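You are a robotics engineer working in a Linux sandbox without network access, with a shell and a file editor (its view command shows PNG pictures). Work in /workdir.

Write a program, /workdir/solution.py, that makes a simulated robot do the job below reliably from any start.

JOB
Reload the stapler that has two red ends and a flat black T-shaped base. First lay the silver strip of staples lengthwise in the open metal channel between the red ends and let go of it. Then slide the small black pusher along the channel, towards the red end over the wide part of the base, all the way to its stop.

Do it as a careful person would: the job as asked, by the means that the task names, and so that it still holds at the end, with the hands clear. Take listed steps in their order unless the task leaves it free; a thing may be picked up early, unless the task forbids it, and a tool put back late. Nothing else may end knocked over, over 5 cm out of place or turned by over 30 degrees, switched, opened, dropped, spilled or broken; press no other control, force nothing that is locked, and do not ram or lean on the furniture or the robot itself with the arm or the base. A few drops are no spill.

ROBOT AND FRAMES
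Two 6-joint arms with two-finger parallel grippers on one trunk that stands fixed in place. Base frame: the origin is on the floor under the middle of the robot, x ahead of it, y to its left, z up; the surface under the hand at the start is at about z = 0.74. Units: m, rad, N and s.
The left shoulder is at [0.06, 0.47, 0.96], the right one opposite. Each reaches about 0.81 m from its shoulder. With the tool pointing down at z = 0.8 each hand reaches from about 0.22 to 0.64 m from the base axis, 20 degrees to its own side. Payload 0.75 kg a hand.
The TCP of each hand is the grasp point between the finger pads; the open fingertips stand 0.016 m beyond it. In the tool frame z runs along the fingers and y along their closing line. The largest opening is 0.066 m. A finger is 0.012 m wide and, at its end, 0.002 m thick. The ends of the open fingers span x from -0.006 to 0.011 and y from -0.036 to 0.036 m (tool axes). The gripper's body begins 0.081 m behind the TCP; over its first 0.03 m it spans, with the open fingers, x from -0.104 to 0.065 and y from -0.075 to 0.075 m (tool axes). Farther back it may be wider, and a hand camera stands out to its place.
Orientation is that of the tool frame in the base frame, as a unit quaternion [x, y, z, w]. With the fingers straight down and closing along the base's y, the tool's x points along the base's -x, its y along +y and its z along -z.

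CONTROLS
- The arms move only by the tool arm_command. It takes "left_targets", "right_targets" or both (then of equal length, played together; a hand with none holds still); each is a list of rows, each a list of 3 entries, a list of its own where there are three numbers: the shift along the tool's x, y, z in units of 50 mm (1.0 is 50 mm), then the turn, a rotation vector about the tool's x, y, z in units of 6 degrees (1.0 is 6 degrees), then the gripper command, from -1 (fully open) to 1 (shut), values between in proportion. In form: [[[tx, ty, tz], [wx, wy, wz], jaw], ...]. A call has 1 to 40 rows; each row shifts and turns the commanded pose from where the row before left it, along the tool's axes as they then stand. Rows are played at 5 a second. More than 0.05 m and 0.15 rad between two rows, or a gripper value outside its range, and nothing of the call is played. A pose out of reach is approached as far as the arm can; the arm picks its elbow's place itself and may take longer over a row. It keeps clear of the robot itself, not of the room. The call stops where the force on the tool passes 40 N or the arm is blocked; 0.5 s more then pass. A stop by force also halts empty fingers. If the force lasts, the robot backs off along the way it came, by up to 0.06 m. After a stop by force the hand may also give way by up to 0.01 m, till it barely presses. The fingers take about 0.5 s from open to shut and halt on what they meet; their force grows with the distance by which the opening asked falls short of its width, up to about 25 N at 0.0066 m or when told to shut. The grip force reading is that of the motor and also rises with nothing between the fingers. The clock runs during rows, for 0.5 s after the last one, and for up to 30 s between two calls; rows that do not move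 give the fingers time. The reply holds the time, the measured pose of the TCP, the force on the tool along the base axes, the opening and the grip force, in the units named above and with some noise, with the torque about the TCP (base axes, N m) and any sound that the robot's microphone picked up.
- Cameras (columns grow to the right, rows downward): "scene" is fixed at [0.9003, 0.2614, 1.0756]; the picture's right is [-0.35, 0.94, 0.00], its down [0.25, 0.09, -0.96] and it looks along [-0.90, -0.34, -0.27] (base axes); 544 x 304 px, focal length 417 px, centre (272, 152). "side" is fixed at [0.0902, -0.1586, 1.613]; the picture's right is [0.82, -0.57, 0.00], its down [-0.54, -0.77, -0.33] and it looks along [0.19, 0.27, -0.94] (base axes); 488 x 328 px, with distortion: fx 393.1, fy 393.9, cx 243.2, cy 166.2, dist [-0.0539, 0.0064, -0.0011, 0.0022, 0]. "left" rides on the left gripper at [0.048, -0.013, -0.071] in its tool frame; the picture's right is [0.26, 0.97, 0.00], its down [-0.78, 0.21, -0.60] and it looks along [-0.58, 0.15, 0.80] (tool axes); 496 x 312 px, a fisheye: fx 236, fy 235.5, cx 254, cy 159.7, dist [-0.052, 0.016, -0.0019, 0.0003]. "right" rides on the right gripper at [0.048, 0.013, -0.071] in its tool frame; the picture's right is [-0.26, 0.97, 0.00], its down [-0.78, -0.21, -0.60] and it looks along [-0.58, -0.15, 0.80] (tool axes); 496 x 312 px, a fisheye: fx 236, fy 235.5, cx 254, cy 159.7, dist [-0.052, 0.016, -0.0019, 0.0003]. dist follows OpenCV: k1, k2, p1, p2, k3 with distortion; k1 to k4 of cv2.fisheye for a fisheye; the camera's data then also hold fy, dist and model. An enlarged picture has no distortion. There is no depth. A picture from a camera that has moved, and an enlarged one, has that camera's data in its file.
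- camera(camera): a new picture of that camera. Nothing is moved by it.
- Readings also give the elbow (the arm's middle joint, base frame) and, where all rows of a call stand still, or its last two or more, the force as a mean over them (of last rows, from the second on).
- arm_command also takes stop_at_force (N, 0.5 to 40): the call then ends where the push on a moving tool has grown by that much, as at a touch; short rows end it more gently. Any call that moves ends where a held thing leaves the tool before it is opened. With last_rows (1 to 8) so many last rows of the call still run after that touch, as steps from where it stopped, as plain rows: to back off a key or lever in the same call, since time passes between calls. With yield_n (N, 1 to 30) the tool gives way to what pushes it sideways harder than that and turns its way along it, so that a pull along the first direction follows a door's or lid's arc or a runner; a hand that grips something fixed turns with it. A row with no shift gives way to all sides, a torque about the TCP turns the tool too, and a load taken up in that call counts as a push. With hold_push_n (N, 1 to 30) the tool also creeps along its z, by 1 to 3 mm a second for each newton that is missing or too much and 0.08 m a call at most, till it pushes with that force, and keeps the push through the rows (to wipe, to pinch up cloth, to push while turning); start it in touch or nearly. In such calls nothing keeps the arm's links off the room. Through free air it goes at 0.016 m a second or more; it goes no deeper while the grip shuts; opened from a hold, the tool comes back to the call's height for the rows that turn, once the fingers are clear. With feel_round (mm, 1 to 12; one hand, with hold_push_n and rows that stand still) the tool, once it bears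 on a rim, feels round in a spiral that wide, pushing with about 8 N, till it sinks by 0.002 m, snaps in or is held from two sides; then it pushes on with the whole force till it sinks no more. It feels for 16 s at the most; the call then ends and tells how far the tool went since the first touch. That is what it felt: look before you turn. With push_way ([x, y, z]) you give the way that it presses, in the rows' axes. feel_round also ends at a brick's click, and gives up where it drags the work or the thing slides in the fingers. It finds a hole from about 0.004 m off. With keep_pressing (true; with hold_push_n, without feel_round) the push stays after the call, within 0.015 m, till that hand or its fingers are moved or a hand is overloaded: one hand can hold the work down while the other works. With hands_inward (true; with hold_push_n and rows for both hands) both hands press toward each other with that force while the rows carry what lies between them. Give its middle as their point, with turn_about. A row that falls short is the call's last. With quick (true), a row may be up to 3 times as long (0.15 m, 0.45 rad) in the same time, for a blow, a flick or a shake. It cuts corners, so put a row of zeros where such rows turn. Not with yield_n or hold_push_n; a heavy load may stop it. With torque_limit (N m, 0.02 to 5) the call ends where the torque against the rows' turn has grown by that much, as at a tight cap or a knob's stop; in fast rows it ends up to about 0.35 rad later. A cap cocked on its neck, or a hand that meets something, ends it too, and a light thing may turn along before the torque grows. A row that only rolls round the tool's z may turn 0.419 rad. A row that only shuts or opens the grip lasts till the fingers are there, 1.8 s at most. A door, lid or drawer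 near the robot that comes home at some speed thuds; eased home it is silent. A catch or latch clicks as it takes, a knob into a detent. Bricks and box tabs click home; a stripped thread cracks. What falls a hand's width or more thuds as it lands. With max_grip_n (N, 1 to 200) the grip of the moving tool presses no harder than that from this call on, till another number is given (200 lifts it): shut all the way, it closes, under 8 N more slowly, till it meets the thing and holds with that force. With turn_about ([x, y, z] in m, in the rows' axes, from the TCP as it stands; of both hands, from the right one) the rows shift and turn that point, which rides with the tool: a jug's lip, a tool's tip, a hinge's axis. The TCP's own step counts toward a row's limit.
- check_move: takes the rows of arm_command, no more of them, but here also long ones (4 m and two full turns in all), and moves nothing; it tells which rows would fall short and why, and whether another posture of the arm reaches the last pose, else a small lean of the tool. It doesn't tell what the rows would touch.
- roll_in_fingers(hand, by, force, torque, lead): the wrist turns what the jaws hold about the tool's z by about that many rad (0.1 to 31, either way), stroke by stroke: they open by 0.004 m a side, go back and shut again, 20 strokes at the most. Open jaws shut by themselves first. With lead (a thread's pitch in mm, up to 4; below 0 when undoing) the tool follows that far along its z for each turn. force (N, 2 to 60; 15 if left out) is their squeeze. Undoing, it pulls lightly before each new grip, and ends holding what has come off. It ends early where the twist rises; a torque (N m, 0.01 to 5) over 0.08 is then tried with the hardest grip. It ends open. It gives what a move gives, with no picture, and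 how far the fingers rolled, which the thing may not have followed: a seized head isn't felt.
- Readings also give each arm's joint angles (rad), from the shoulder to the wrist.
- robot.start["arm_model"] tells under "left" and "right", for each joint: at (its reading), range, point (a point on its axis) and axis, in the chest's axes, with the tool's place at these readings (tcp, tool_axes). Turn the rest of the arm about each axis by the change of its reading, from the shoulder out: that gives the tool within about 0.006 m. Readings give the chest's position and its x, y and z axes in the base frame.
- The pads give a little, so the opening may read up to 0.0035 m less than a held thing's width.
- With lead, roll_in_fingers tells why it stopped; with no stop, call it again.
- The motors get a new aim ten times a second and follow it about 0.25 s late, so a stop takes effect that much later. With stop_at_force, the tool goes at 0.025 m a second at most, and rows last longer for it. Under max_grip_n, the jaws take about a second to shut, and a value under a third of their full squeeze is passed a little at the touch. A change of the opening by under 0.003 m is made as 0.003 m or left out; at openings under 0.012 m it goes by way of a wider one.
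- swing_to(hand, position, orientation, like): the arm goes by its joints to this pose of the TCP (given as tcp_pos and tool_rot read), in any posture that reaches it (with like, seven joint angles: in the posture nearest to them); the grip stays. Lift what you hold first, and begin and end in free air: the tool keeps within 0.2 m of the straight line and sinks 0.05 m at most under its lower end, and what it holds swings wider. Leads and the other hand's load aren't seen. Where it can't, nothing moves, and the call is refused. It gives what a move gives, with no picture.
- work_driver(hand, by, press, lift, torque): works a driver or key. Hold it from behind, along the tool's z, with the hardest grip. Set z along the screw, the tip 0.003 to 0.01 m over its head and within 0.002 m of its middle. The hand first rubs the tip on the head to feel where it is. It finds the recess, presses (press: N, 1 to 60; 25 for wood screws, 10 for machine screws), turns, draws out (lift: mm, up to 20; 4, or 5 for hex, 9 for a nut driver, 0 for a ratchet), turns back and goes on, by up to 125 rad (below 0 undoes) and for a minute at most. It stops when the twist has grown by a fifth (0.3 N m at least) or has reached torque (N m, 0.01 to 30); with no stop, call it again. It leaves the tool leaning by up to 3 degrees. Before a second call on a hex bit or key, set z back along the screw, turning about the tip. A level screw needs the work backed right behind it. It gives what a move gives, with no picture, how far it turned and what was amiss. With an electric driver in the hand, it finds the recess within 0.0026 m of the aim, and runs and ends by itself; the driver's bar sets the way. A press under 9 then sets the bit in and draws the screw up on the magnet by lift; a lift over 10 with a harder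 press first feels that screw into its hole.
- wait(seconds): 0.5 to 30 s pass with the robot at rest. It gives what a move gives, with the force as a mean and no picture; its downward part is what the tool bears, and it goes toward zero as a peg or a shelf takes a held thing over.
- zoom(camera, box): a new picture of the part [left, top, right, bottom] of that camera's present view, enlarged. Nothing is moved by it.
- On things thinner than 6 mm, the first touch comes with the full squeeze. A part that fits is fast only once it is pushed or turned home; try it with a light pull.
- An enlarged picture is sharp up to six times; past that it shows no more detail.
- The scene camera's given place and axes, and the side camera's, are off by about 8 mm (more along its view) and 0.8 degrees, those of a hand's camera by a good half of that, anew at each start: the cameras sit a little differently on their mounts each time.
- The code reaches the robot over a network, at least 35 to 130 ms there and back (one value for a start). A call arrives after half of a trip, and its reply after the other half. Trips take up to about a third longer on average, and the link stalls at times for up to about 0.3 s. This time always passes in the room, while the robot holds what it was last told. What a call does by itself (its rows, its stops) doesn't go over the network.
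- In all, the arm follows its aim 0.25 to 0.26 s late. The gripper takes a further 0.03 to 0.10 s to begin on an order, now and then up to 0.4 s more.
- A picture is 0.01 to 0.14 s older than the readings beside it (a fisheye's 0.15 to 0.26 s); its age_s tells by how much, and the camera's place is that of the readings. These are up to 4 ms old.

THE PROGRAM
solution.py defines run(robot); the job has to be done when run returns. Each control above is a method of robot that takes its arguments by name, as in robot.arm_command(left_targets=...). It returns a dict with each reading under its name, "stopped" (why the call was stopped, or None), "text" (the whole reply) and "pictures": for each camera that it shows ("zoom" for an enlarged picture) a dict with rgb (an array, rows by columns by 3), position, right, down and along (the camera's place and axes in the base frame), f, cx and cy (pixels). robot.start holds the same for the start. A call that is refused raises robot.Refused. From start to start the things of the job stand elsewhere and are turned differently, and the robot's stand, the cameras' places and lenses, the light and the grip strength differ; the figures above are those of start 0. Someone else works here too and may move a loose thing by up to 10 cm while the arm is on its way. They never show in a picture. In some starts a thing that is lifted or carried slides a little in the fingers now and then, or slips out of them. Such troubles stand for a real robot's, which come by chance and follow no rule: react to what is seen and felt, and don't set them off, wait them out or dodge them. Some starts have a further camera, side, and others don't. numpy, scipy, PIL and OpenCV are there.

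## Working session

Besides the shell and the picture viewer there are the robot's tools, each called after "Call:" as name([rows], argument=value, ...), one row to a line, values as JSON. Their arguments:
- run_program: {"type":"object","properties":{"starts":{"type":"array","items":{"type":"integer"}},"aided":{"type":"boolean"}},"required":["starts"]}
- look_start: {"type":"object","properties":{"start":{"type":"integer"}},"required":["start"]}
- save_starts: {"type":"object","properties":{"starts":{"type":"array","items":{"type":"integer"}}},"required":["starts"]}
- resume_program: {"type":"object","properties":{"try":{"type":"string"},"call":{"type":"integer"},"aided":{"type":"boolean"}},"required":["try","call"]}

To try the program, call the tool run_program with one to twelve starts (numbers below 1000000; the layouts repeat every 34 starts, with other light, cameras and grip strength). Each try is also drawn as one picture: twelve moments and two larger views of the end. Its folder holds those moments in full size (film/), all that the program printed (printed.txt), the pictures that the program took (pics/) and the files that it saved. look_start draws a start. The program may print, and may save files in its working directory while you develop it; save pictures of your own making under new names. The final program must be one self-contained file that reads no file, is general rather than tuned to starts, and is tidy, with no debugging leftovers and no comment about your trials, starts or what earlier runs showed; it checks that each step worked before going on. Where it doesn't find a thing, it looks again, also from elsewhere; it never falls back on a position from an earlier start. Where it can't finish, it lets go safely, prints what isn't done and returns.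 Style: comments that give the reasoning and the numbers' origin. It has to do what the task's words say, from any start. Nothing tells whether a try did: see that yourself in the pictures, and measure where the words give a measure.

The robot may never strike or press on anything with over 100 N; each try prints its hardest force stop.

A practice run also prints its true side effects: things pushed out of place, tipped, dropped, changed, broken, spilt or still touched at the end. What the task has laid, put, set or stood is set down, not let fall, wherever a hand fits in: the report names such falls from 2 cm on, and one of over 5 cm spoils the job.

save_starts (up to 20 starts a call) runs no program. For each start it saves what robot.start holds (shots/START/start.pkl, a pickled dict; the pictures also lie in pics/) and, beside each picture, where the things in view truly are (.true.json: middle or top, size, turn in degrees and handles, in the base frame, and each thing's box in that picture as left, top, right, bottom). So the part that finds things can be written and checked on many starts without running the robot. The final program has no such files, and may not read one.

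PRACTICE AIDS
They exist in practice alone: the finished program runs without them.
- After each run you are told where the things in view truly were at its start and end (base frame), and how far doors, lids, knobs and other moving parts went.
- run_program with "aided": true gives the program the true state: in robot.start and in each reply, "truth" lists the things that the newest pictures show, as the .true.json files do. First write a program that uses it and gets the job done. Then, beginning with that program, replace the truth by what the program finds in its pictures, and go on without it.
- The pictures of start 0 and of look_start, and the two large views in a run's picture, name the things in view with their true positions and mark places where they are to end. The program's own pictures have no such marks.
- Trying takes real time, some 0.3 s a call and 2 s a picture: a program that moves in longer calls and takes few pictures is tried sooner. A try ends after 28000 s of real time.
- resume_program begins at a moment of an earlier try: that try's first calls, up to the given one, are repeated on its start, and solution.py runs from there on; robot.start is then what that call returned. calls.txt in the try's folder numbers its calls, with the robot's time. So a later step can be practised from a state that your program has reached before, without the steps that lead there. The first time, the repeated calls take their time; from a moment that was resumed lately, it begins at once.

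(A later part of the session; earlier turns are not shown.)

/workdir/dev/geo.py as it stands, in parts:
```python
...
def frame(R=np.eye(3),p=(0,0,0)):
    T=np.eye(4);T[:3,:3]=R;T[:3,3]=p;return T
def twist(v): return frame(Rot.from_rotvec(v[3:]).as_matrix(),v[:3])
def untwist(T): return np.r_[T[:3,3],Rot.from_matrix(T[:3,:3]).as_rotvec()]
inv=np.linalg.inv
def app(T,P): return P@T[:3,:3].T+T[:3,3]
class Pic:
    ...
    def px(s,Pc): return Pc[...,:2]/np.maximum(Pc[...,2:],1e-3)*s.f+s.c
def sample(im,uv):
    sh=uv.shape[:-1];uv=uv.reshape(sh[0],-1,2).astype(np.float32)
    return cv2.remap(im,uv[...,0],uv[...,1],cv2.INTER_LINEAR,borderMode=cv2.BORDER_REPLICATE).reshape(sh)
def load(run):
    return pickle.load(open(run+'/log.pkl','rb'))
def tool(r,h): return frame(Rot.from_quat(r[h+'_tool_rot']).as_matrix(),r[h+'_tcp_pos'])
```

View /workdir/dev/m1.png

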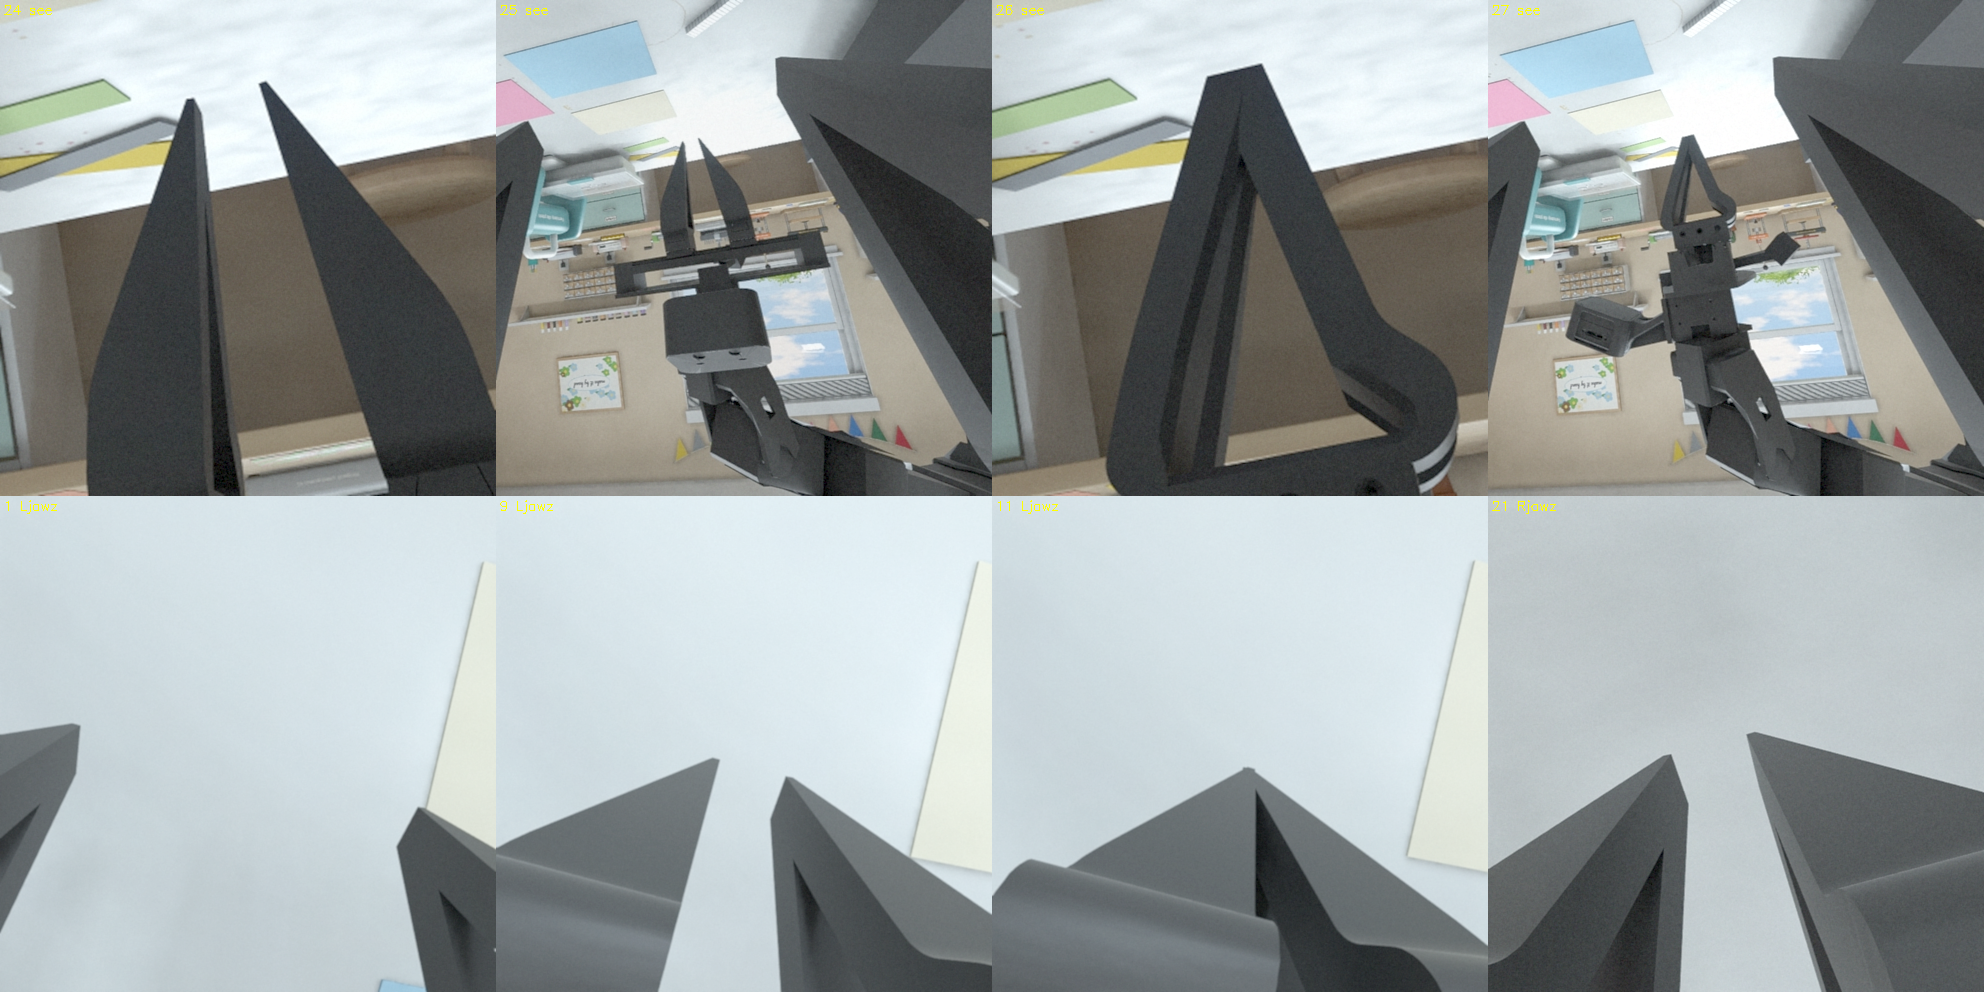

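```bash
cd /workdir; cat > dev/fing.py <<'E'
from geo import *
L=load('runs/005_start0')
def corners(g,w,s,H=.03):
    xa,xb,gap,t,sa,sb,si,so=g
    return np.array([[x,s*(w/2+gap+y),.016-h] for h in(0,H) for x in(xa-sa*h,xb+sb*h) for y in(si*h,t+so*h)])
def sd(hull,q):
    h=hull[cv2.convexHull(hull.astype(np.float32),returnPoints=False)[:,0]];e=np.roll(h,-1,0)-h;n=np.c_[e[:,1],-e[:,0]];n/=np.linalg.norm(n,axis=1)[:,None]
    return ((q[:,None]-h)*n).sum(2).max(1)
def contour(p,up=4):
    G=cv2.resize(p.grey,None,fx=up,fy=up,interpolation=cv2.INTER_CUBIC)
    cs,_=cv2.findContours((G<(np.percentile(G,70)+50)/2).astype('uint8'),cv2.RETR_LIST,cv2.CHAIN_APPROX_NONE)
    return (np.concatenate(cs)[::4,0]+.5)/up-.5
g0=np.array([-.003,.005,0,.001,.2,.5,0,.35]);data=[]
for i in list(range(1,10,2))+list(range(13,22,2)):
    h='left' if i<12 else 'right';p=Pic(L[i][1]['pictures']['zoom']);M=inv(p.T)@tool(L[i][2],h);w=L[i][2][h+'_grip_width']
    q=contour(p);q=q[(q>3).all(1)&(q<492).all(1)]
    data.append([p,M,w,q,h=='right'])
    if i in(1,13): print(h,inv(M))
x=np.r_[g0,np.zeros(12)]
for it in range(4):
    sel=[]
    for p,M,w,q,k in data:
        T=M@twist(x[8+6*k:14+6*k]);tips=[p.px(app(T,corners(x[:8],w,s)))[:4].mean(0) for s in(-1,1)]
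        sel.append(q[np.min([np.linalg.norm(q-t,axis=1) for t in tips],0)<95])
    def f(x):
        r=[x[8:]/np.tile([.003]*3+[.005]*3,2)*.3]
        for (p,M,w,_,k),q in zip(data,sel):
            T=M@twist(x[8+6*k:14+6*k]);r.append(np.min([sd(p.px(app(T,corners(x[:8],w,s))),q) for s in(-1,1)],0))
        return np.concatenate(r)
    s=least_squares(f,x,loss='soft_l1',x_scale=np.r_[[.001]*4,[.05]*4,[.003]*12]);x=s.x
    print(np.median(abs(s.fun)),x[:4]*1e3,x[4:8],x[8:]*1e3)
print([d[2] for d in data])
# mean offset over the starts
g=x[:8];res={'left':[],'right':[]}
for st in range(40):
    d=pickle.load(open(f'shots/{st}/start.pkl','rb'))
    for h in res:
        c=dict(d['pictures'][h]);K=np.array([[c['f'],0,c['cx']-.5],[0,c['fy'],c['cy']-.5],[0,0,1]]);K2=np.array([[400,0,249.5],[0,400,249.5],[0,0,1.]])
        c['rgb']=cv2.remap(c['rgb'],*cv2.fisheye.initUndistortRectifyMap(K,np.array(c['dist']),np.eye(3),K2,(500,330),cv2.CV_32F),cv2.INTER_LINEAR);c.update(f=400,cx=250,cy=250)
        p=Pic(c);M=inv(p.T)@tool(d,h);q=contour(p);y=np.zeros(6);w=d[h+'_grip_width']
        for th in(25,12,5,3):
            F=lambda y,q:np.min([sd(p.px(app(M@twist(y),corners(g,w,s))),q) for s in(-1,1)],0)
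            tips=[p.px(app(M@twist(y),corners(g,w,s)))[:4].mean(0) for s in(-1,1)]
            qq=q[(np.min([np.linalg.norm(q-t,axis=1) for t in tips],0)<70)&(abs(F(y,q))<th)]
            s=least_squares(lambda y:np.r_[F(y,qq),y/([.003]*3+[.005]*3)],y,loss='cauchy',f_scale=th/4,x_scale=.003);y=s.x
        if np.median(abs(s.fun))<.5 and len(qq)>170: res[h].append(y*1e3)
for h in res: a=np.array(res[h]);print(h,len(a),np.median(a,0),a.mean(0),a.std(0),abs(a).max(0))
E
python3 dev/fing.py; cat > dev/kin.py <<'E'
from geo import *
class Kin:
    def __init__(s,st,h):
        m=st['arm_model'][h];s.j=[i for i in range(7) if np.any(m['axis'][i])]
        C=frame(np.array(st['chest axes']).T,st['chest position'])
        s.ax=np.array(m['axis'])[s.j];s.ax/=np.linalg.norm(s.ax,axis=1)[:,None];s.pt=np.array(m['point'])[s.j]+[0,0,.96];s.q0=np.array(m['at'])[s.j]
        s.T0=frame(Rot.from_matrix(np.array(m['tool_axes']).T).as_matrix(),np.array(m['tcp'])+[0,0,.96])
    def fk(s,q):
        T=np.eye(4)
        for a,p,d in zip(s.ax,s.pt,q-s.q0):
            R=Rot.from_rotvec(a*d).as_matrix();T=T@frame(R,p-R@p)
        return T@s.T0
    def ik(s,T,q): return least_squares(lambda q:untwist(inv(T)@s.fk(q)),q).x
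if __name__=='__main__':
    st=pickle.load(open('shots/0/start.pkl','rb'));K={h:Kin(st,h) for h in('left','right')};last={h:K[h].q0 for h in K}
    for h,p,R,r in pickle.load(open('runs/005_start0/mv.pkl','rb')):
        k=K[h];q=np.array(r[h+'_joint angles'])[k.j];qc=k.ik(frame(R,p),q)
        print(h[0],'fkerr',(untwist(inv(tool(r,h))@k.fk(q))*1e3).round(1),'moved',((q-last[h])*1e3).round(),'lag',((qc-q)*1e3).round(1));last[h]=q
E
python3 dev/kin.py
```

```text
left [[ 0.2556 -0.7758 -0.5768  0.0484]
 [ 0.9668  0.2061  0.1511 -0.0133]
 [ 0.0016 -0.5963  0.8028 -0.0716]
 [ 0.      0.      0.      1.    ]]
right [[-0.2556 -0.7763 -0.5762  0.0487]
 [ 0.9668 -0.2063 -0.1509  0.0115]
 [-0.0017 -0.5956  0.8033 -0.0713]
 [ 0.      0.      0.      1.    ]]
0.2829457451031754 [-1.5491  8.413  -0.1138  1.5799] [0.3935 0.1635 0.1072 0.4817] [ -4.0149   3.7381   4.4479  -2.7371 -12.5378  -3.2304   4.0707   0.3499  -4.2806  -9.2857 -19.5663  -9.713 ]
0.2552804680224068 [-1.3458  8.5846 -0.0904  1.5594] [0.4026 0.1629 0.1049 0.4503] [ -4.0217   3.7344   4.5442  -4.1076 -31.3352  -3.1802   4.0415   0.39    -4.2157  -6.6678 -33.7098  -8.9074]
0.25538241940863515 [-1.3454  8.5848 -0.0903  1.5594] [0.4027 0.1628 0.1049 0.4503] [ -4.0219   3.7346   4.5448  -4.104  -31.3653  -3.1797   4.0418   0.3896  -4.2157  -6.6908 -33.7575  -8.9166]
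0.2553818610368981 [-1.3454  8.5848 -0.0903  1.5594] [0.4027 0.1628 0.1049 0.4503] [ -4.0219   3.7346   4.5448  -4.104  -31.3655  -3.1797   4.0419   0.3896  -4.2157  -6.6908 -33.7577  -8.9167]
[0.0659, 0.05, 0.033, 0.0231, 0.013, 0.0659, 0.05, 0.033, 0.0231, 0.013]
left 32 [  0.118    0.0494   0.1425   6.2276 -30.6336   9.8926] [ -0.4969   0.2789   0.3572   6.6839 -48.9099  12.1264] [ 3.8782  2.8366  6.3589 42.5321 57.4956 29.4474] [  7.1804   6.7807  25.931  176.8042 238.9518 100.347 ]
right 27 [  0.4847  -1.4894   1.5669  -7.0518 -35.5407  -6.5728] [  1.1042  -1.3258   1.8125 -10.8452 -43.302  -25.1206] [ 3.0439  2.1063  4.9823 65.0418 23.1783 59.361 ] [  6.1002   5.3403  10.3554 314.2593 121.2901 250.7491]
r fkerr [-0.1 -0.2  0.1 -0.4 -0.  -0.1] moved [-218. -343.  353.    5.  -17. -216.] lag [ -0.9 -15.3   7.1  -4.5   1.6  -1.9]
l fkerr [ 0.   0.1 -0.1 -0.3 -1.9 -2.5] moved [ -443.  -571.  1051.     7.  -478. -2010.] lag [  0.2 -11.5   5.5  -7.7  -9.2  -2.1]
l fkerr [ 0.2  0.  -0.1 -0.4  0.9  1.1] moved [ 222.  349.  121. -440. -101.  508.] lag [ 2.8 20.3  0.9 -7.2  0.7  2.7]
l fkerr [ 0.3  0.  -0.   0.3  0.9  0.4] moved [ 0.  0.  0.  0.  0. -2.] lag [ 2.8 20.3  0.9 -7.2  0.7  4.7]
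l fkerr [ 0.2 -0.1  0.   1.4  0.3  0.8] moved [0. 0. 0. 2. 0. 0.] lag [ 2.8 20.3  0.9 -9.2  0.7  4.7]
l fkerr [ 0.2 -0.1  0.  -0.6  0.3 -0.6] moved [ 0.  0.  0.  0.  0. -2.] lag [ 2.8 20.3  0.9 -9.2  0.7  6.7]
l fkerr [ 0.4  0.2  0.  -1.   0.4  0.3] moved [ 1.  0.  0. -4.  0.  7.] lag [ 1.8 20.3  0.9 -5.2  0.7 -0.3]
l fkerr [ 0.4  0.2  0.  -0.7  0.8 -0.1] moved [ 0.  0.  0.  0.  0. -1.] lag [ 1.8 20.3  0.9 -5.2  0.7  0.7]
r fkerr [ 0.1  0.2  0.4 -0.6  1.7 -1. ] moved [  -39.   -84.   267.    -2.  -183. -1610.] lag [  1.8 -11.8   4.1  -3.7   0.8   1.4]
r fkerr [ 0.  -0.1  0.1 -0.8  2.2 -0.3] moved [ 224.  356.  112. -441.  -91.  512.] lag [ 2.4 13.   8.4 -2.3  0.6  2.4]
r fkerr [-0.3 -0.3  0.  -0.1  0.2  1. ] moved [ 0.  0.  0.  0. -2.  0.] lag [ 2.4 13.   8.4 -2.3  2.6  2.4]
r fkerr [-0.3 -0.3  0.  -0.1  0.2  1. ] moved [0. 0. 0. 0. 0. 0.] lag [ 2.4 13.   8.4 -2.3  2.6  2.4]
r fkerr [-0.3 -0.3  0.2 -0.   0.1  0.7] moved [0. 2. 0. 0. 0. 0.] lag [ 2.4 11.   8.4 -2.3  2.6  2.4]
r fkerr [-0.3 -0.3  0.2 -0.   0.1  0.7] moved [0. 0. 0. 0. 0. 0.] lag [ 2.4 11.   8.4 -2.3  2.6  2.4]
r fkerr [-0.3 -0.3  0.2 -0.   0.1  0.7] moved [0. 0. 0. 0. 0. 0.] lag [ 2.4 11.   8.4 -2.3  2.6  2.4]
r fkerr [-0.5 -0.  -0.3  2.3 -1.3 -2.9] moved [-220. -391. -168.  440.  192. -515.] lag [ -2.2 -13.3 -10.   -2.7   6.4   4.4]
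l fkerr [ 0.5 -0.1  0.2  0.8  1.3  0.3] moved [-225. -351. -103.  438.   85. -519.] lag [  2.2  -9.5 -12.5  -3.7   6.8   6.9]
r fkerr [-0.1 -0.2 -0.  -0.   0.7  0.4] moved [ 352.  586. -480.  689. -550.  -72.] lag [ 2.1  9.1 -5.3 11.9 -9.  -8.6]
l fkerr [-0.2 -0.2  0.2  0.3 -0.7  1.6] moved [ 238.  400. -302.    2. -117.  244.] lag [  3.   20.  -11.3  -5.7  -4.6   1.7]
l fkerr [-0.3  0.1 -0.  -1.1  0.   1.2] moved [   1.    7.   -9.   -3.   -3. 1570.] lag [ 1.8 12.8 -2.1 -1.3 -1.7  1.6]
```

```bash
cd /workdir; python3 - <<'E'
import re
s=open('dev/fing.py').read()
s=s.replace("xa,xb,gap,t,sa,sb,si,so=g","xa,xb,gap,t,sa,sb,si,so=g;dz=gap;gap=0").replace("[x,s*(w/2+gap+y),.016-h] for h in(0,H) for x in(xa-sa*h,xb+sb*h)","[x,s*(w/2+gap+y),.016-h+e] for h in(0,H) for x,e in((xa-sa*h,-dz),(xb+sb*h,dz))")
s=s[:s.index('# mean offset')]
open('dev/fing2.py','w').write(s)
E
python3 dev/fing2.py | tail -2
cat > dev/plate.py <<'E'
from geo import *
# median picture of the vertical plane x=X0 and of the horizontal plane z=Z0 over all starts
out=[]
for X0 in(.16,.17,.18):
    A=[]
    for st in range(40):
        p=Pic(pickle.load(open(f'shots/{st}/start.pkl','rb'))['pictures']['scene'])
        if p.T[0,3]<.5: continue
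        z=np.arange(.74,.87,.002);y=np.arange(-.1,.1,.01);P=np.stack(np.broadcast_arrays(X0,y[None],z[:,None]),-1)
        g=np.log(sample(p.grey,p.px(app(inv(p.T),P))).mean(1)+5);d=np.diff(g)
        A.append((z[d[:30].argmin()],z[33+d[33:].argmax()]))
    print(X0,np.median(A,0),np.std(A,0))
for Z0 in(.82,.83,.84):
    A=[]
    for st in range(40):
        if st in(15,24,32): continue
        p=Pic(pickle.load(open(f'shots/{st}/start.pkl','rb'))['pictures']['side'])
        if p.T[0,3]>.17: continue
        x=np.arange(.1,.21,.002);y=np.arange(-.1,.1,.01);P=np.stack(np.broadcast_arrays(x[:,None],y[None],Z0),-1)
        A.append(x[np.diff(sample(p.grey,p.px(app(inv(p.T),P))).mean(1)).argmax()])
    print(Z0,np.median(A),np.std(A))
E
python3 dev/plate.py
```

```text
0.24748064793203062 [ 2.1551 11.8894 -1.1415  1.4837] [ 0.6422 -0.0479  0.1035  0.4471] [  -4.0443    3.7779    3.7378   -3.7495 -239.263    -2.0409    4.0241    0.3564   -5.0203   -7.3846 -241.8182   -8.4261]
[0.0659, 0.05, 0.033, 0.0231, 0.013, 0.0659, 0.05, 0.033, 0.0231, 0.013]
0.16 [0.757 0.83 ] [0.0119 0.0089]
0.17 [0.762 0.834] [0.0125 0.0083]
0.18 [0.767 0.838] [0.0127 0.0079]
0.82 0.18200000000000008 0.005155470412238617
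0.83 0.18000000000000008 0.00489897948556636
0.84 0.17600000000000007 0.0048787774222444815
```

```bash
cd /workdir; mkdir -p src; cat > src/a_base.py <<'E'
"""Reload the stapler: lay the strip of staples in the channel, then slide the pusher home.

The channel leaves the strip 3 mm a side, while the arms' readings are off by a centimetre and
some degrees.  So every fine move is steered by the hand's own camera: shape models of the
fingertips, the strip and the stapler are fitted to its pictures, and the hand is moved by
what lies between them.  The fixed cameras only tell where to look.

Poses are 4 x 4 matrices, in the base frame unless said otherwise; units are m, rad and N.
"""
import itertools

import cv2
import numpy as np
from scipy import ndimage
from scipy.spatial.transform import Rotation

MM = 1e-3
DEG = np.pi / 180
TABLE_Z = 0.74
inv = np.linalg.inv
norm = np.linalg.norm


# ------------------------------------------------------------------------------ geometry

def frame(axes=np.eye(3), origin=(0, 0, 0)):
    pose = np.eye(4)
    pose[:3, :3], pose[:3, 3] = axes, origin
    return pose


def rotation(vector):
    return cv2.Rodrigues(np.array(vector, float))[0]


def rotvec(axes):
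    return Rotation.from_matrix(axes).as_rotvec()


def shift(x=0.0, y=0.0, z=0.0):
    return frame(origin=(x, y, z))


def turn(x=0.0, y=0.0, z=0.0):
    return frame(rotation((x, y, z)))


def apply(pose, points):
    return np.asarray(points) @ pose[:3, :3].T + pose[:3, 3]


def unit(vectors):
    return vectors / (norm(vectors, axis=-1, keepdims=True) + 1e-12)


def heading(pose):
    return np.arctan2(pose[1, 0], pose[0, 0])


def levelled(pose):
    return shift(*pose[:3, 3]) @ turn(z=heading(pose))


def difference(a, b):
    """The shift and the turn (base axes) that take pose a to pose b."""
    return np.r_[b[:3, 3] - a[:3, 3], rotvec(b[:3, :3] @ a[:3, :3].T)]


def grid(xs, ys, z=0.0):
    """Points of a plane, indexed [x, y]."""
    return np.stack(np.broadcast_arrays(np.asarray(xs)[:, None], np.asarray(ys), z), -1)


class Solid:
    """A convex body with the eight corners of a box, rounded off by `radius` all round."""
    EDGES = [(i, i | bit) for i in range(8) for bit in (1, 2, 4) if not i & bit]

    def __init__(self, corners, radius=0.0):
        self.corners, self.radius = np.asarray(corners, float), radius

    @classmethod
    def box(cls, xs, half_width, zs, radius=0.0):
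        """From outer measures in mm."""
        spans = [(low + radius, high - radius) for low, high in (xs, (-half_width, half_width), zs)]
        return cls(np.array(list(itertools.product(*spans))) * MM, radius * MM)

    def moved(self, pose):
        return Solid(apply(pose, self.corners), self.radius)

    def distance(self, points):
        """Of points from the body's bounding box."""
        beyond = np.maximum(self.corners.min(0) - points, points - self.corners.max(0))
        return norm(np.maximum(beyond, 0), axis=-1) - self.radius

    def outline(self, eye, spacing):
        """Samples of the silhouette as seen from `eye`: (point, tangent, outward normal) each."""
        samples = []
        for i, j in self.EDGES:
            a, b = self.corners[i], self.corners[j]
            outward = unit(np.cross(b - a, a - eye))
            outward *= np.sign((a - self.corners.mean(0)) @ outward)
            if ((self.corners - a) @ outward).max() < 1e-6:
                count = int(np.ceil(norm(b - a) / spacing - 0.5))
                samples += [(a + (b - a) * (k + 0.5) / count + self.radius * outward,
                             unit(b - a), outward) for k in range(count)]
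        return np.reshape(samples, (-1, 3, 3))


# ------------------------------------------------------------------------------ the things
# All measures are in mm and were taken from enlarged pictures.

# The stapler's frame: on the table under its middle, x along the channel towards the wide end.
WIDE_BASE = Solid.box((0, 150), 110, (2.5, 11.5), 3.6)
STEM = Solid.box((-150, 4), 34.8, (2.5, 11.5), 3.6)
REAR_END = Solid.box((-147.6, -110.2), 17.9, (11, 50), 5.8)
FRONT_END = Solid.box((52.5, 95.3), 15.9, (34, 62), 8.4)
CHANNEL = Solid.box((-110, 53), 11, (34, 48))
TAB = Solid.box((-103, -97), 7.8, (47, 75.5), 2)           # the black pusher, drawn back
PUSHER_FACE = -94 * MM                                     # front of the metal block under it
TRAVEL = 46 * MM                                           # the channel's length less the strip's
BASE_Z, FLOOR_Z, RIM_Z = 12 * MM, 36 * MM, 48 * MM
RIM_Y = 10 * MM                                            # middle of the 2 mm walls

# The strip's frame: in the middle of its top face, x along it.  A dark seam crosses it every
# 4 mm.  The metal mirrors the room, so only the seams look alike from every side.
STRIP_LENGTH, STRIP_WIDTH, STRIP_HEIGHT = 100 * MM, 12 * MM, 8 * MM
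STRIP = Solid.box((-50, 50), 6, (-8, 0))
PITCH = 4 * MM
SEAMS = np.arange(-12, 13) * PITCH

# The fingers are wedges that end in an edge 10 mm long.  TIP is midway between the two edges.
FULL_OPENING = 66 * MM
TIP = shift(3.1 * MM, 0, 16 * MM)


def fingers(opening, length):
    """The last `length` of both fingers, in the tool frame."""
    return [Solid(apply(TIP, [(x, side * (opening / 2 + y), -up)
                              for up in (0, length)
                              for x in (-5 * MM - 0.366 * up, 5 * MM + 0.196 * up)
                              for y in (0.105 * up, 1.5 * MM + 0.45 * up)]))
            for side in (-1, 1)]


E
cat > src/b_vision.py <<'E'
# ------------------------------------------------------------------------------ pictures

def camera_pose(data):
    axes = np.c_[data["right"], data["down"], data["along"]]
    return frame(Rotation.from_matrix(axes).as_matrix(), data["position"])


class Picture:
    """An undistorted picture.  Its methods take points in the camera's frame."""

    def __init__(self, data, pose):
        self.pose, self.f = pose, data["f"]
        self.centre = np.array([data["cx"], data["cy"]]) - 0.5
        # In logarithms, exposure and colour cast drop out of differences; 15 damps dark grain.
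        rgb = np.asarray(data["rgb"], np.float32) + 15
        self.light = np.log(rgb.mean(2))
        self.red = np.log(rgb[..., 0] / rgb[..., 1])
        self.red -= np.median(self.red)
        self.free = np.zeros_like(self.light)
        self.free[2:-2, 2:-2] = 1

    def pixels(self, points):
        return points[..., :2] / np.maximum(points[..., 2:], MM) * self.f + self.centre

    def sample(self, image, points):
        at = self.pixels(points).reshape(len(points), -1, 2).astype(np.float32)
        values = cv2.remap(image, at, None, cv2.INTER_LINEAR, borderMode=cv2.BORDER_REPLICATE)
        return values.reshape(points.shape[:-1])

    def without(self, solids, margin):
        """The mask of free pixels, less these bodies and a margin round them."""
        free = self.free.copy()
        ring = np.array([(np.cos(a), np.sin(a), 0) for a in np.arange(8) * np.pi / 4])
        for solid in solids:
            points = (solid.corners[:, None] + ring * (solid.radius + margin)).reshape(-1, 3)
            hull = cv2.convexHull(np.clip(self.pixels(points), -3e4, 3e4).astype(np.int32))
            cv2.fillConvexPoly(free, hull, 0)
        return free

    def shows(self, points):
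        return self.sample(self.free, points) > 0.99

    def on_level(self, pixel, z):
        """Where a pixel's ray meets the height z (base frame)."""
        ray = self.pose[:3, :3] @ np.r_[(pixel - self.centre) / self.f, 1]
        return self.pose[:3, 3] + ray * (z - self.pose[2, 3]) / min(ray[2], -1e-3)


class Estimate:
    """A thing's pose in the camera's frame, held near a first guess.

    `spread` tells how far the guess may be off: three shifts and three turns in the frame
    `pivot`.  `error` is the present correction, in units of that spread.
    """

    def __init__(self, guess, pivot, spread):
        self.pivot, self.rest = pivot, inv(pivot) @ guess
        self.spread, self.error = np.asarray(spread, float), np.zeros(6)

    def pose_at(self, error):
        step = error * self.spread
        return self.pivot @ frame(rotation(step[3:]), step[:3]) @ self.rest

    @property
    def pose(self):
        return self.pose_at(self.error)

    def fit(self, picture, points, seen, tangents, tolerance):
        """Bring model points onto lines that were seen (points and tangents, camera frame).

        Misses well beyond `tolerance` (px) count for little.  Returns the misses in px.
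        """
        normals = unit(np.cross(seen, tangents))
        normals *= picture.f / (norm(normals[:, :2], axis=1) * seen[:, 2])[:, None]

        def misses(error):
            return (apply(self.pose_at(error), points) * normals).sum(1)

        for widen in (4, 2, 1, 1, 1):
            miss = misses(self.error)
            slope = np.array([(misses(self.error + 1e-4 * e) - miss) / 1e-4 for e in np.eye(6)])
            weighted = slope / (tolerance ** 2 + (miss / widen) ** 2)
            self.error = self.error - np.linalg.solve(weighted @ slope.T + np.eye(6),
                                                      weighted @ miss + self.error)
        return misses(self.error)


def loose(metres, radians):
    return [metres] * 3 + [radians] * 3


def best_offsets(response, offsets):
    """Place (between the samples, by a parabola) and height of each row's highest peak."""
    before, here, after = response[:, :-2], response[:, 1:-1], response[:, 2:]
    peaks = np.where((here > before) & (here >= after), here, 0)
    at = np.arange(len(peaks)), peaks.argmax(1)
    bend = np.minimum(before[at] - 2 * here[at] + after[at], -1e-9)
    between = np.clip((before[at] - after[at]) / (2 * bend), -1, 1)
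    return offsets[at[1] + 1] + between * (offsets[1] - offsets[0]), peaks[at]


# ------------------------------------------------------------------------------ outlines
# A model is a dict of outline samples by how they show: "dark" (lighter outside), "red"
# (less red outside) or "rim" (a thin light line).

def match_outline(picture, estimate, model_at, reaches):
    """Fit a model to the edges within each reach (px) in turn.

    Returns, by kind, which samples ended within 1.5 px of an edge.
    """
    for reach in reaches:
        pose, model = estimate.pose, model_at(estimate.pose)
        kinds = np.concatenate([[kind] * len(part) for kind, part in model.items()])
        if len(kinds) < 12:
            return {kind: np.zeros(1, bool) for kind in model}
        points, tangents, outwards = np.concatenate(list(model.values())).transpose(1, 0, 2)
        at = apply(pose, points)
        at /= at[:, 2:]
        tangents, outwards = (v @ pose[:3, :3].T for v in (tangents, outwards))
        along = unit(tangents - at * tangents[:, 2:]) / picture.f
        across = np.cross(along, (0, 0, 1))
        across *= np.sign((across * (outwards - at * outwards[:, 2:])).sum(1))[:, None]
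        offsets = np.arange(-reach - 3, reach + 3.1, 0.5)
        probes = (at[:, None, None] + across[:, None, None] * offsets[:, None, None]
                  + along[:, None, None] * np.arange(-2, 3)[:, None])
        light, red = (picture.sample(image, probes).mean(2) for image in (picture.light, picture.red))
        # Blur moves an edge's steepest point in the logarithm, but not in the light itself.
        light = np.exp(light - light.max(1, keepdims=True))
        response = np.select([kinds[:, None] == "dark", kinds[:, None] == "red"],
                             [ndimage.gaussian_filter1d(light, 2, order=1),
                              -ndimage.gaussian_filter1d(red, 2, order=1)],
                             -8 * ndimage.gaussian_filter1d(light, 4, order=2))
        offset, strength = best_offsets(response[:, 5:-5], offsets[5:-5])
        found = strength > 0.015                           # a step of about a tenth
        seen = at + across * offset[:, None]
        miss = estimate.fit(picture, points[found], seen[found], along[found], max(0.6, reach / 5))
        found[found] = abs(miss) < 1.5
    return {kind: found[kinds == kind] for kind in model}


def search_outline(picture, estimate, model, bands):
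    """Move an estimate that may be far off to where its model covers dark and red patches.

    Random poses are rated by the contrast between points a band inside and outside the
    outline, and drawn anew round the best ones while the band narrows.
    """
    random = np.random.default_rng(0)
    errors = random.normal(size=(3000, 6)) * 1.2
    for band in bands:
        steps = errors * estimate.spread
        turns = Rotation.from_rotvec(steps[:, 3:]).as_matrix()
        score = -0.002 * (errors ** 2).sum(1)
        for kind, image, weight in (("dark", picture.light, 1), ("red", -picture.red, 0.4)):
            if len(model.get(kind, ())):
                part = model[kind][::1 + len(model[kind]) // 100]
                pairs = np.r_[part[:, 0] + band * part[:, 2], part[:, 0] - band * part[:, 2]]
                pairs = apply(estimate.rest, pairs) @ turns.transpose(0, 2, 1) + steps[:, None, :3]
                pairs = apply(estimate.pivot, pairs).reshape(len(errors), 2, -1, 3)
                values = picture.sample(image, pairs)
                contrast = np.clip(values[:, 0] - values[:, 1], -0.2, 0.6)
                score += weight * np.where(picture.shows(pairs).all(1), contrast, 0.3).mean(1)
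        best = errors[np.argsort(-score)[:50]]
        errors = np.r_[best, np.repeat(best, 20, 0)
                       + random.multivariate_normal(np.zeros(6), 0.3 * np.cov(best.T), 1000)]
    estimate.error = best[0]


def stapler_model(picture, pose):
    """What shows of the stapler at this pose (camera frame)."""
    eye = inv(pose)[:3, 3]

    def visible(samples, behind):
        free = picture.without([solid.moved(pose) for solid in behind], 2 * MM)
        return samples[picture.sample(free, apply(pose, samples[:, 0])) > 0.99]

    upper = [REAR_END, FRONT_END, CHANNEL, TAB]
    rims = np.array([((x, y, RIM_Z), (1, 0, 0), (0, 1, 0))
                     for x in np.arange(-88, 50, 3) * MM for y in (-RIM_Y, RIM_Y)])
    return {"dark": np.r_[visible(WIDE_BASE.outline(eye, 5 * MM), upper + [STEM]),
                          visible(STEM.outline(eye, 4 * MM), upper + [WIDE_BASE])],
            "red": np.r_[visible(REAR_END.outline(eye, 3 * MM), [CHANNEL, TAB]),
                         visible(FRONT_END.outline(eye, 3 * MM), [CHANNEL, TAB])],
            "rim": visible(rims, [REAR_END, FRONT_END, TAB])}


def fit_stapler(picture, guess, pivot, spread):
    """The stapler's pose (camera frame) near a guess, or None if it isn't there."""
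    estimate = Estimate(guess, pivot, spread)
    search_outline(picture, estimate, stapler_model(picture, guess), np.array([11, 9, 7, 5, 3, 2]) * MM)
    found = match_outline(picture, estimate, lambda pose: stapler_model(picture, pose), (10, 6, 4, 3, 2))
    if found["dark"].sum() >= 40 and np.r_[found["dark"], found["red"]].mean() > 0.6:
        return estimate.pose
    return None


def stapler_guesses(picture):
    """Poses (base frame) given by pairs of red patches, best first by how dark their T is."""
    red = (cv2.GaussianBlur(picture.red, (0, 0), 1) > 0.45).astype(np.uint8)
    _, _, stats, centres = cv2.connectedComponentsWithStats(red)
    centres = centres[1:][stats[1:, cv2.CC_STAT_AREA] > 25]
    rear, front = REAR_END.corners.mean(0), FRONT_END.corners.mean(0)
    rated = []
    for pixel_a, pixel_b in itertools.permutations(centres, 2):
        a, b = picture.on_level(pixel_a, TABLE_Z + rear[2]), picture.on_level(pixel_b, TABLE_Z + front[2])
        if abs(norm(b - a) - norm(front - rear)) > 0.045 or norm(a[:2]) > 1:
            continue
        pose = (shift(*(a + b)[:2] / 2, TABLE_Z) @ turn(z=np.arctan2(b[1] - a[1], b[0] - a[0]))
                @ shift(-(rear + front)[0] / 2))
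        seen = inv(picture.pose) @ pose
        dark = stapler_model(picture, seen)["dark"]
        if len(dark) > 40:
            inside, outside = (picture.sample(picture.light, apply(seen, dark[:, 0] + band * dark[:, 2]))
                               for band in (-12 * MM, 12 * MM))
            rated.append((np.clip(outside - inside, -0.6, 0.6).mean(), pose))
    return [pose for contrast, pose in sorted(rated, key=lambda r: -r[0]) if contrast > 0.2]


def fit_fingers(picture, guess, opening):
    """The tool's pose (camera frame) from the fingertips' outline, and the share that fits."""
    def model(pose):
        eye = inv(pose)[:3, 3]
        samples = np.concatenate([finger.outline(eye, MM) for finger in fingers(opening, 0.05)])
        samples = samples[samples[:, 0, 2] > TIP[2, 3] - 25 * MM]      # they curve farther up
        return {"dark": samples[picture.shows(apply(pose, samples[:, 0]))]}

    estimate = Estimate(guess, guess @ TIP, loose(4 * MM, 0.25 * DEG))  # the mount's stated error
    search_outline(picture, estimate, model(guess), np.array([2.5, 2, 1.5, 1, 0.5]) * MM)
    found = match_outline(picture, estimate, model, (6, 3, 2))
    return estimate.pose, found["dark"].mean()


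# ------------------------------------------------------------------------------ the strip

def level_view(picture, image, plane, xs, ys):
    """An image resampled on a plane (camera frame), and where the picture shows that plane."""
    points = apply(plane, grid(xs, ys))
    pixels_a_step = (xs[1] - xs[0]) * picture.f / norm(plane[:3, 3])
    smooth = cv2.GaussianBlur(image, (0, 0), max(0.3, 0.4 * pixels_a_step))
    return picture.sample(smooth, points), picture.shows(points)


def bar_scores(images, step, surround):
    """How well a strip-sized bar is filled, for each place and direction.

    `images(angle)` gives the evidence for a bar in that direction.  The bar is rated by the
    weaker ones of its five sections, less the evidence `surround` to its sides and past its ends.
    """
    angles = np.arange(0, 180, 5) * DEG
    scores = []
    for angle in angles:
        image = cv2.GaussianBlur(images(angle), (0, 0), 2.5 * MM / step)

        def at(along, across):
            x, y = rotation((0, 0, angle))[:2, :2] @ (along, across) / step
            return cv2.warpAffine(image, np.array([[1, 0, -y], [0, 1, -x]]), image.shape[::-1])

        places = np.linspace(-42, 42, 5) * MM
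        sections = np.sort([at(x, 0) - np.maximum(at(x, surround), at(x, -surround)) for x in places], 0)
        scores.append(sections[:4].mean(0) - 0.3 * (at(-62 * MM, 0) + at(62 * MM, 0)))
    return np.max(scores, 0), angles[np.argmax(scores, 0)]


def best_bars(score, angle, plane, xs, ys, least, count):
    """Poses of the highest peaks of `bar_scores`, 3 cm or more apart."""
    peak = (score == ndimage.maximum_filter(score, int(0.06 / (xs[1] - xs[0])))) & (score > least)
    order = np.argwhere(peak)[np.argsort(-score[peak])[:count]]
    return [plane @ shift(xs[i], ys[j]) @ turn(z=angle[i, j]) for i, j in order]


def strip_guesses(picture):
    """Poses (base frame) of strip-sized bars that stand out from the table within the arms' reach."""
    step = 3 * MM
    plane = shift(0.45, 0, TABLE_Z + STRIP_HEIGHT / 2)
    xs, ys = np.arange(-0.33, 0.33, step), np.arange(-0.7, 0.7, step)
    light, shown = level_view(picture, picture.light, inv(picture.pose) @ plane, xs, ys)
    red, _ = level_view(picture, picture.red, inv(picture.pose) @ plane, xs, ys)
    ground = cv2.medianBlur(np.uint8((light - 2.7) * 85), 17) / np.float32(85) + np.float32(2.7)
    evidence = np.tanh(abs(light - ground) / 0.1) * shown * (abs(red) < 0.25)
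    score, angle = bar_scores(lambda _: evidence, step, 22 * MM)
    return best_bars(score, angle, plane @ shift(z=STRIP_HEIGHT / 2), xs, ys, 0.1, 3)


def seam_guesses(picture, centre, radius):
    """Level poses (base frame) near `centre` at which the picture has the seams' rhythm."""
    step, thin = 0.5 * MM, 4
    size = cv2.getOptimalDFTSize(int((2 * radius + 0.13) / step / thin)) * thin
    xs = (np.arange(size) - size / 2) * step
    plane = shift(*centre)
    light, shown = level_view(picture, picture.light, inv(picture.pose) @ plane, xs, xs)
    # Closing fills thin dark lines but leaves plain edges alone.
    lines = cv2.morphologyEx(light, cv2.MORPH_BLACKHAT, np.ones((5, 5)))
    spectrum = np.fft.fft2(np.tanh(lines / 0.1) * shown)
    fx, fy = np.meshgrid(*[np.fft.fftfreq(size, step) * PITCH] * 2, indexing="ij")

    def rhythm(angle):
        # Wide enough for a scale that is 15 % off; folding the spectrum thins the result.
        band = spectrum * np.exp(-((fx - np.cos(angle)) ** 2 + (fy - np.sin(angle)) ** 2) / 0.06)
        folded = band.reshape(thin, size // thin, thin, -1).mean((0, 2))
        return np.sqrt(abs(np.fft.ifft2(folded))).astype(np.float32)

    score, angle = bar_scores(rhythm, step * thin, 20 * MM)
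    return best_bars(score, angle, plane, xs[::thin], xs[::thin], 0.01, 2)


def seam_depths(picture, pose, xs, ys):
    """How much darker than both its neighbours each place of the strip's top is (0 if hidden)."""
    light, shown = level_view(picture, picture.light, pose, xs, ys)
    light = ndimage.gaussian_filter(light, (0.15 * MM / (xs[1] - xs[0]), 0.4 * MM / (ys[1] - ys[0])))
    aside = int(round(1.1 * MM / (xs[1] - xs[0])))
    before, after = np.roll(light, aside, 0), np.roll(light, -aside, 0)
    return ((before + after) / 2 - light - 0.4 * abs(before - after)) * shown, shown


def fit_strip(picture, guess, spread):
    """The strip's pose (camera frame) near a guess, from its seams; None if it isn't there."""
    estimate = Estimate(guess, guess, spread)
    step = 0.2 * MM
    xs, ys = np.arange(-400, 401) * step, np.arange(-80, 81) * step
    middle = abs(ys) < 4 * MM

    def sideways(profiles):
        """The middle of the 12 mm band in profiles across the strip."""
        kernel = np.r_[-np.ones(10), np.ones(10), np.full(41, 0.3), np.ones(10), -np.ones(10)]
        return best_offsets(ndimage.correlate1d(profiles, kernel, mode="constant"), ys)[0]

    def fit(pose, points, seen, lengthwise, tolerance):
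        tangents = np.where(np.array(lengthwise)[:, None], pose[:3, 0], pose[:3, 1])
        return estimate.fit(picture, points, apply(pose, seen), tangents, tolerance)

    # First the centre line, from where the rhythm is strong, whatever its phase.
    pose = estimate.pose
    depth, shown = seam_depths(picture, pose, xs, ys)
    places = np.array([x for x in SEAMS[2::4] if shown[np.searchsorted(xs, x), middle].all()])
    if len(places) < 2:
        return None
    waves = np.exp(2j * np.pi * xs / PITCH - ((xs - places[:, None]) / (6 * MM)) ** 2)
    points = np.c_[places, 0 * places, 0 * places]
    fit(pose, points, points + np.outer(sideways(abs(waves @ depth)), (0, 1, 0)), [True] * len(places), 1)

    # Then which seam is which: try every shift, scale and foreshortening of the row.  A seam
    # counts for a match, against it where it is missing, and not at all where it is hidden.
    pose = estimate.pose
    depth, shown = seam_depths(picture, pose, xs, ys)
    profile, shown = depth[:, middle].mean(1), shown[:, middle].all(1)
    inside = shown & (abs(xs) < STRIP_LENGTH / 2)
    if inside.sum() * step < 7 * PITCH:
        return None
    typical = max(np.percentile(profile[inside], 90), 0.004)
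    vote = (np.tanh(ndimage.maximum_filter1d(profile, 3).clip(0) / (0.7 * typical)) - 0.4) * shown
    slide, scale, taper = np.meshgrid(np.arange(-16, 16.1, 0.4) * MM, np.arange(0.8, 1.2, 0.008),
                                      np.arange(-2.4, 2.5, 0.2), sparse=True)
    rows = (slide[..., None] + scale[..., None] * SEAMS / (1 - taper[..., None] * SEAMS))
    score = vote[np.clip(np.rint((rows - xs[0]) / step).astype(int), 0, len(xs) - 1)].sum(-1)
    score -= 0.1 * ((slide / spread[0]) ** 2 + ((scale - 1) * norm(pose[:3, 3]) / spread[2]) ** 2 + taper ** 2)
    row = rows[np.unravel_index(score.argmax(), score.shape)]
    hit = np.interp(row, xs, vote) > 0
    if hit.sum() < 7:
        return None
    points, seen = (np.tile(np.outer(x[hit], (1, 0, 0)), (2, 1)) for x in (SEAMS, row))
    fit(pose, points, seen, [False] * hit.sum() + [True] * hit.sum(), 1)

    # Last, each seam's two halves and its ends.
    near = np.arange(-7, 8)
    at_seams = np.rint((SEAMS - xs[0]) / step).astype(int)[:, None] + near
    for _ in range(3):
        pose = estimate.pose
        depth, shown = seam_depths(picture, pose, xs, ys)
        visible = shown[at_seams][:, :, abs(ys) < 5 * MM].all((1, 2))
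        seams, patches = SEAMS[visible], depth[at_seams[visible]]
        points, seen, strengths = [], [], []
        for y in (-3 * MM, 3 * MM):
            offset, strength = best_offsets(patches[:, :, abs(ys - y) < 2 * MM].mean(2), near * step)
            points.append(np.c_[seams, 0 * seams + y, 0 * seams])
            seen.append(points[-1] + np.outer(offset, (1, 0, 0)))
            strengths.append(strength)
        # The seams run on down the sides, so their middle shows a little below the top.
        points.append(np.c_[seams, 0 * seams, 0 * seams - 1.5 * MM])
        seen.append(np.c_[seams, sideways(patches[:, abs(near) <= 1].mean(1)), 0 * seams])
        clear = np.min(strengths, 0) > 0.2 * typical
        if clear.sum() < 7:
            return None
        points, seen = (np.concatenate([part[clear] for part in parts]) for parts in (points, seen))
        miss = fit(pose, points, seen, np.repeat([False, False, True], clear.sum()), 0.5)
    # Grain would put its false seams anywhere within 1.4 mm; true ones lie within 0.3 mm.
    good = (abs(miss.reshape(3, -1)[:2]) * norm(pose[:3, 3]) / picture.f < 0.3 * MM).all(0).sum()
    return estimate.pose if good >= max(7, 0.6 * visible.sum()) else None


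E
cat > dev/t1.py <<'E'
import pickle,time,sys
exec(open('src/a_base.py').read()+open('src/b_vision.py').read())
np.set_printoptions(precision=2,suppress=True,linewidth=200)
def tool(r,h): return frame(Rotation.from_quat(r[h+'_tool_rot']).as_matrix(),r[h+'_tcp_pos'])
def d6(a,b): return difference(a,b)/([MM]*3+[DEG]*3)
if __name__=='__main__':
  L=pickle.load(open('runs/004_start0/log.pkl','rb'))
  W=shift(.34,-.05,.74)@turn(z=90*DEG);S=shift(.303,.213,.748)@turn(z=37*DEG)
  for i in list(range(5,23))+[25,29,30,32,33,35,36,38,39]:
    h='right' if i<29 else 'left'
    d=L[i][1]['pictures']['zoom'];p=Picture(d,camera_pose(d));T=tool(L[i][2],h);M=inv(p.pose)@T;w=L[i][2][h+'_grip_width']
    t=time.time();M2,sh=fit_fingers(p,M,w);t1=time.time()-t
    p.free=p.without([f.moved(M2) for f in fingers(w,.07)],2*MM)
    print(i,'fing',d6(np.eye(4),inv(M)@M2),round(sh,2),round(t1,1),end=' ')
    t=time.time()
    if h=='right':
        X=fit_stapler(p,inv(p.pose)@W,M,loose(.012,3*DEG))
        print('stap',None if X is None else d6(T,W@inv(X)@M2),round(time.time()-t,1))
    else:
        g=seam_guesses(p,S[:3,3],.03);print(len(g),d6(S,g[0]),round(time.time()-t,1),end=' ')
        X=fit_strip(p,inv(p.pose)@g[0],loose(.015,5*DEG))
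        print('strip',None if X is None else d6(T,S@inv(X)@M2),round(time.time()-t,1))
  for i in(31,34,37):
        d=L[i][1]['pictures']['zoom'];p=Picture(d,camera_pose(d))
        g=seam_guesses(p,S[:3,3],.03);X=fit_strip(p,inv(p.pose)@g[0],loose(.015,1*DEG));print(d6(S,g[0]),None if X is None else d6(S,p.pose@X))
E
python3 dev/t1.py
```

```text
5 fing [ 4.07  0.56 -4.    0.02 -0.01 -0.04] 1.0 0.1 stap [-1.79 15.91  0.63 -1.13 -1.91 -0.91] 0.2
6 fing [ 4.03  0.54 -4.07  0.03 -0.   -0.07] 1.0 0.1 stap [-2.68 16.06 -0.39 -1.06 -2.2  -0.96] 0.1
7 fing [ 4.    0.82 -3.75  0.03 -0.01 -0.06] 1.0 0.1 stap [-2.04 13.05  0.76 -0.88 -1.74 -0.69] 0.1
8 fing [ 3.91  0.79 -3.95  0.02 -0.   -0.04] 0.85 0.1 stap [-1.53 10.12  0.45  0.72 -1.46 -0.5 ] 0.1
9 fing [ 3.94  0.69 -3.86  0.03 -0.01 -0.06] 0.99 0.1 stap [-1.86 12.09  0.83 -0.6  -1.78 -0.67] 0.1
10 fing [ 3.87  0.67 -4.13  0.01 -0.01 -0.01] 0.85 0.1 stap [-1.69  9.66  1.16  1.2  -1.55 -0.36] 0.1
11 fing [ 4.2   0.53 -3.77  0.02  0.   -0.03] 0.94 0.1 stap [-2.67 13.93  0.75 -1.11 -1.29 -0.9 ] 0.1
12 fing [ 4.24  0.51 -3.85  0.02  0.   -0.04] 0.92 0.1 stap [-1.79 13.69 -0.74 -1.44 -1.39 -1.58] 0.1
13 fing [ 3.92  0.49 -3.64  0.02 -0.01 -0.04] 0.99 0.1 stap [-6.78  9.79  5.15  0.43 -3.28 -0.51] 0.1
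14 fing [ 3.99  0.47 -3.7   0.03  0.   -0.08] 0.99 0.1 stap [-4.47  3.77  2.88  2.76 -2.45  0.06] 0.1
15 fing [ 3.79  0.49 -3.66  0.03 -0.01 -0.05] 1.0 0.1 stap [-2.03  5.79  0.15  0.66 -0.99 -0.65] 0.1
16 fing [ 3.82  0.45 -3.8   0.05 -0.   -0.1 ] 1.0 0.1 stap None 0.1
17 fing [ 3.78  0.46 -3.87  0.03 -0.01 -0.05] 1.0 0.1 stap [-3.91  8.83  2.07  1.41  0.05  0.26] 0.1
18 fing [ 3.83  0.32 -3.97  0.05 -0.   -0.1 ] 0.99 0.1 stap None 0.1
19 fing [ 3.92  0.62 -3.7   0.02 -0.01 -0.04] 0.97 0.1 stap [-3.49  6.39  0.03  1.55 -0.47  0.01] 0.1
20 fing [ 3.99  0.59 -3.77  0.04  0.   -0.08] 1.0 0.1 stap None 0.1
21 fing [ 3.68  0.76 -3.58  0.03 -0.01 -0.05] 0.93 0.1 stap [-1.28 11.41  0.16 -0.9  -1.63 -0.78] 0.2
22 fing [ 3.75  0.76 -3.67  0.04 -0.   -0.09] 0.84 0.1 stap [-1.57  8.89 -1.16  0.57 -1.74 -0.49] 0.1
25 fing [ 2.43  0.21 -1.02  0.01 -0.01 -0.  ] 1.0 0.1 stap [-0.79 13.55 -2.88 -0.38 -1.35 -0.56] 0.1
29 fing [-3.71  4.1   3.75  0.01  0.    0.  ] 1.0 0.1 2 [-6. -2.  0.  0.  0. -2.] 0.1 strip [ 5.85  7.07  1.55  0.52 -0.81 -0.17] 0.1
30 fing [-3.89  4.14  4.59  0.01  0.   -0.  ] 1.0 0.1 2 [-6. -2.  0.  0.  0. -2.] 0.1 strip [ 1.08  2.56 -0.56  1.39 -1.48 -0.22] 0.1
32 fing [-3.75  3.93  3.71  0.    0.    0.  ] 1.0 0.1 2 [-4.  0.  0.  0.  0. -2.] 0.1 strip [ 4.11  3.26  0.8   1.22 -0.97 -0.6 ] 0.1
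33 fing [-3.9   3.99  4.52  0.01  0.    0.01] 1.0 0.1 1 [-4.  0.  0.  0.  0.  3.] 0.1 strip [ 1.02  0.66 -0.47  1.47 -1.06 -0.6 ] 0.2
35 fing [-3.59  4.1   3.99  0.01  0.   -0.  ] 1.0 0.1 2 [-4.  0.  0.  0.  0.  3.] 0.1 strip [ 3.69  2.89  0.49  0.83 -1.02 -0.81] 0.1
36 fing [-3.76  4.18  4.92  0.02  0.   -0.01] 1.0 0.1 1 [-4.  0.  0.  0.  0.  3.] 0.1 strip [ 3.84  2.76 -0.66  1.26 -1.04 -0.77] 0.1
38 fing [-3.4   4.19  3.75  0.    0.    0.  ] 1.0 0.1 2 [-2.  0.  0.  0.  0.  3.] 0.1 strip [ 0.95  4.02 -0.67  1.82 -0.51 -1.22] 0.1
39 fing [-3.54  4.26  4.56  0.01  0.    0.  ] 1.0 0.1 1 [-4. -2.  0.  0.  0.  3.] 0.1 strip [ 1.    4.31 -1.43  1.29 -0.23 -1.08] 0.1
[ 4. 10.  0.  0.  0.  3.] [-6.75  9.97 -5.59 -0.12  0.54  1.37]
[ 4. 10.  0.  0.  0.  3.] [-6.56  9.97 -5.49 -0.13  0.51  1.35]
[2. 8. 0. 0. 0. 3.] [-8.18  9.95 -6.34 -0.16  0.56  1.31]
```

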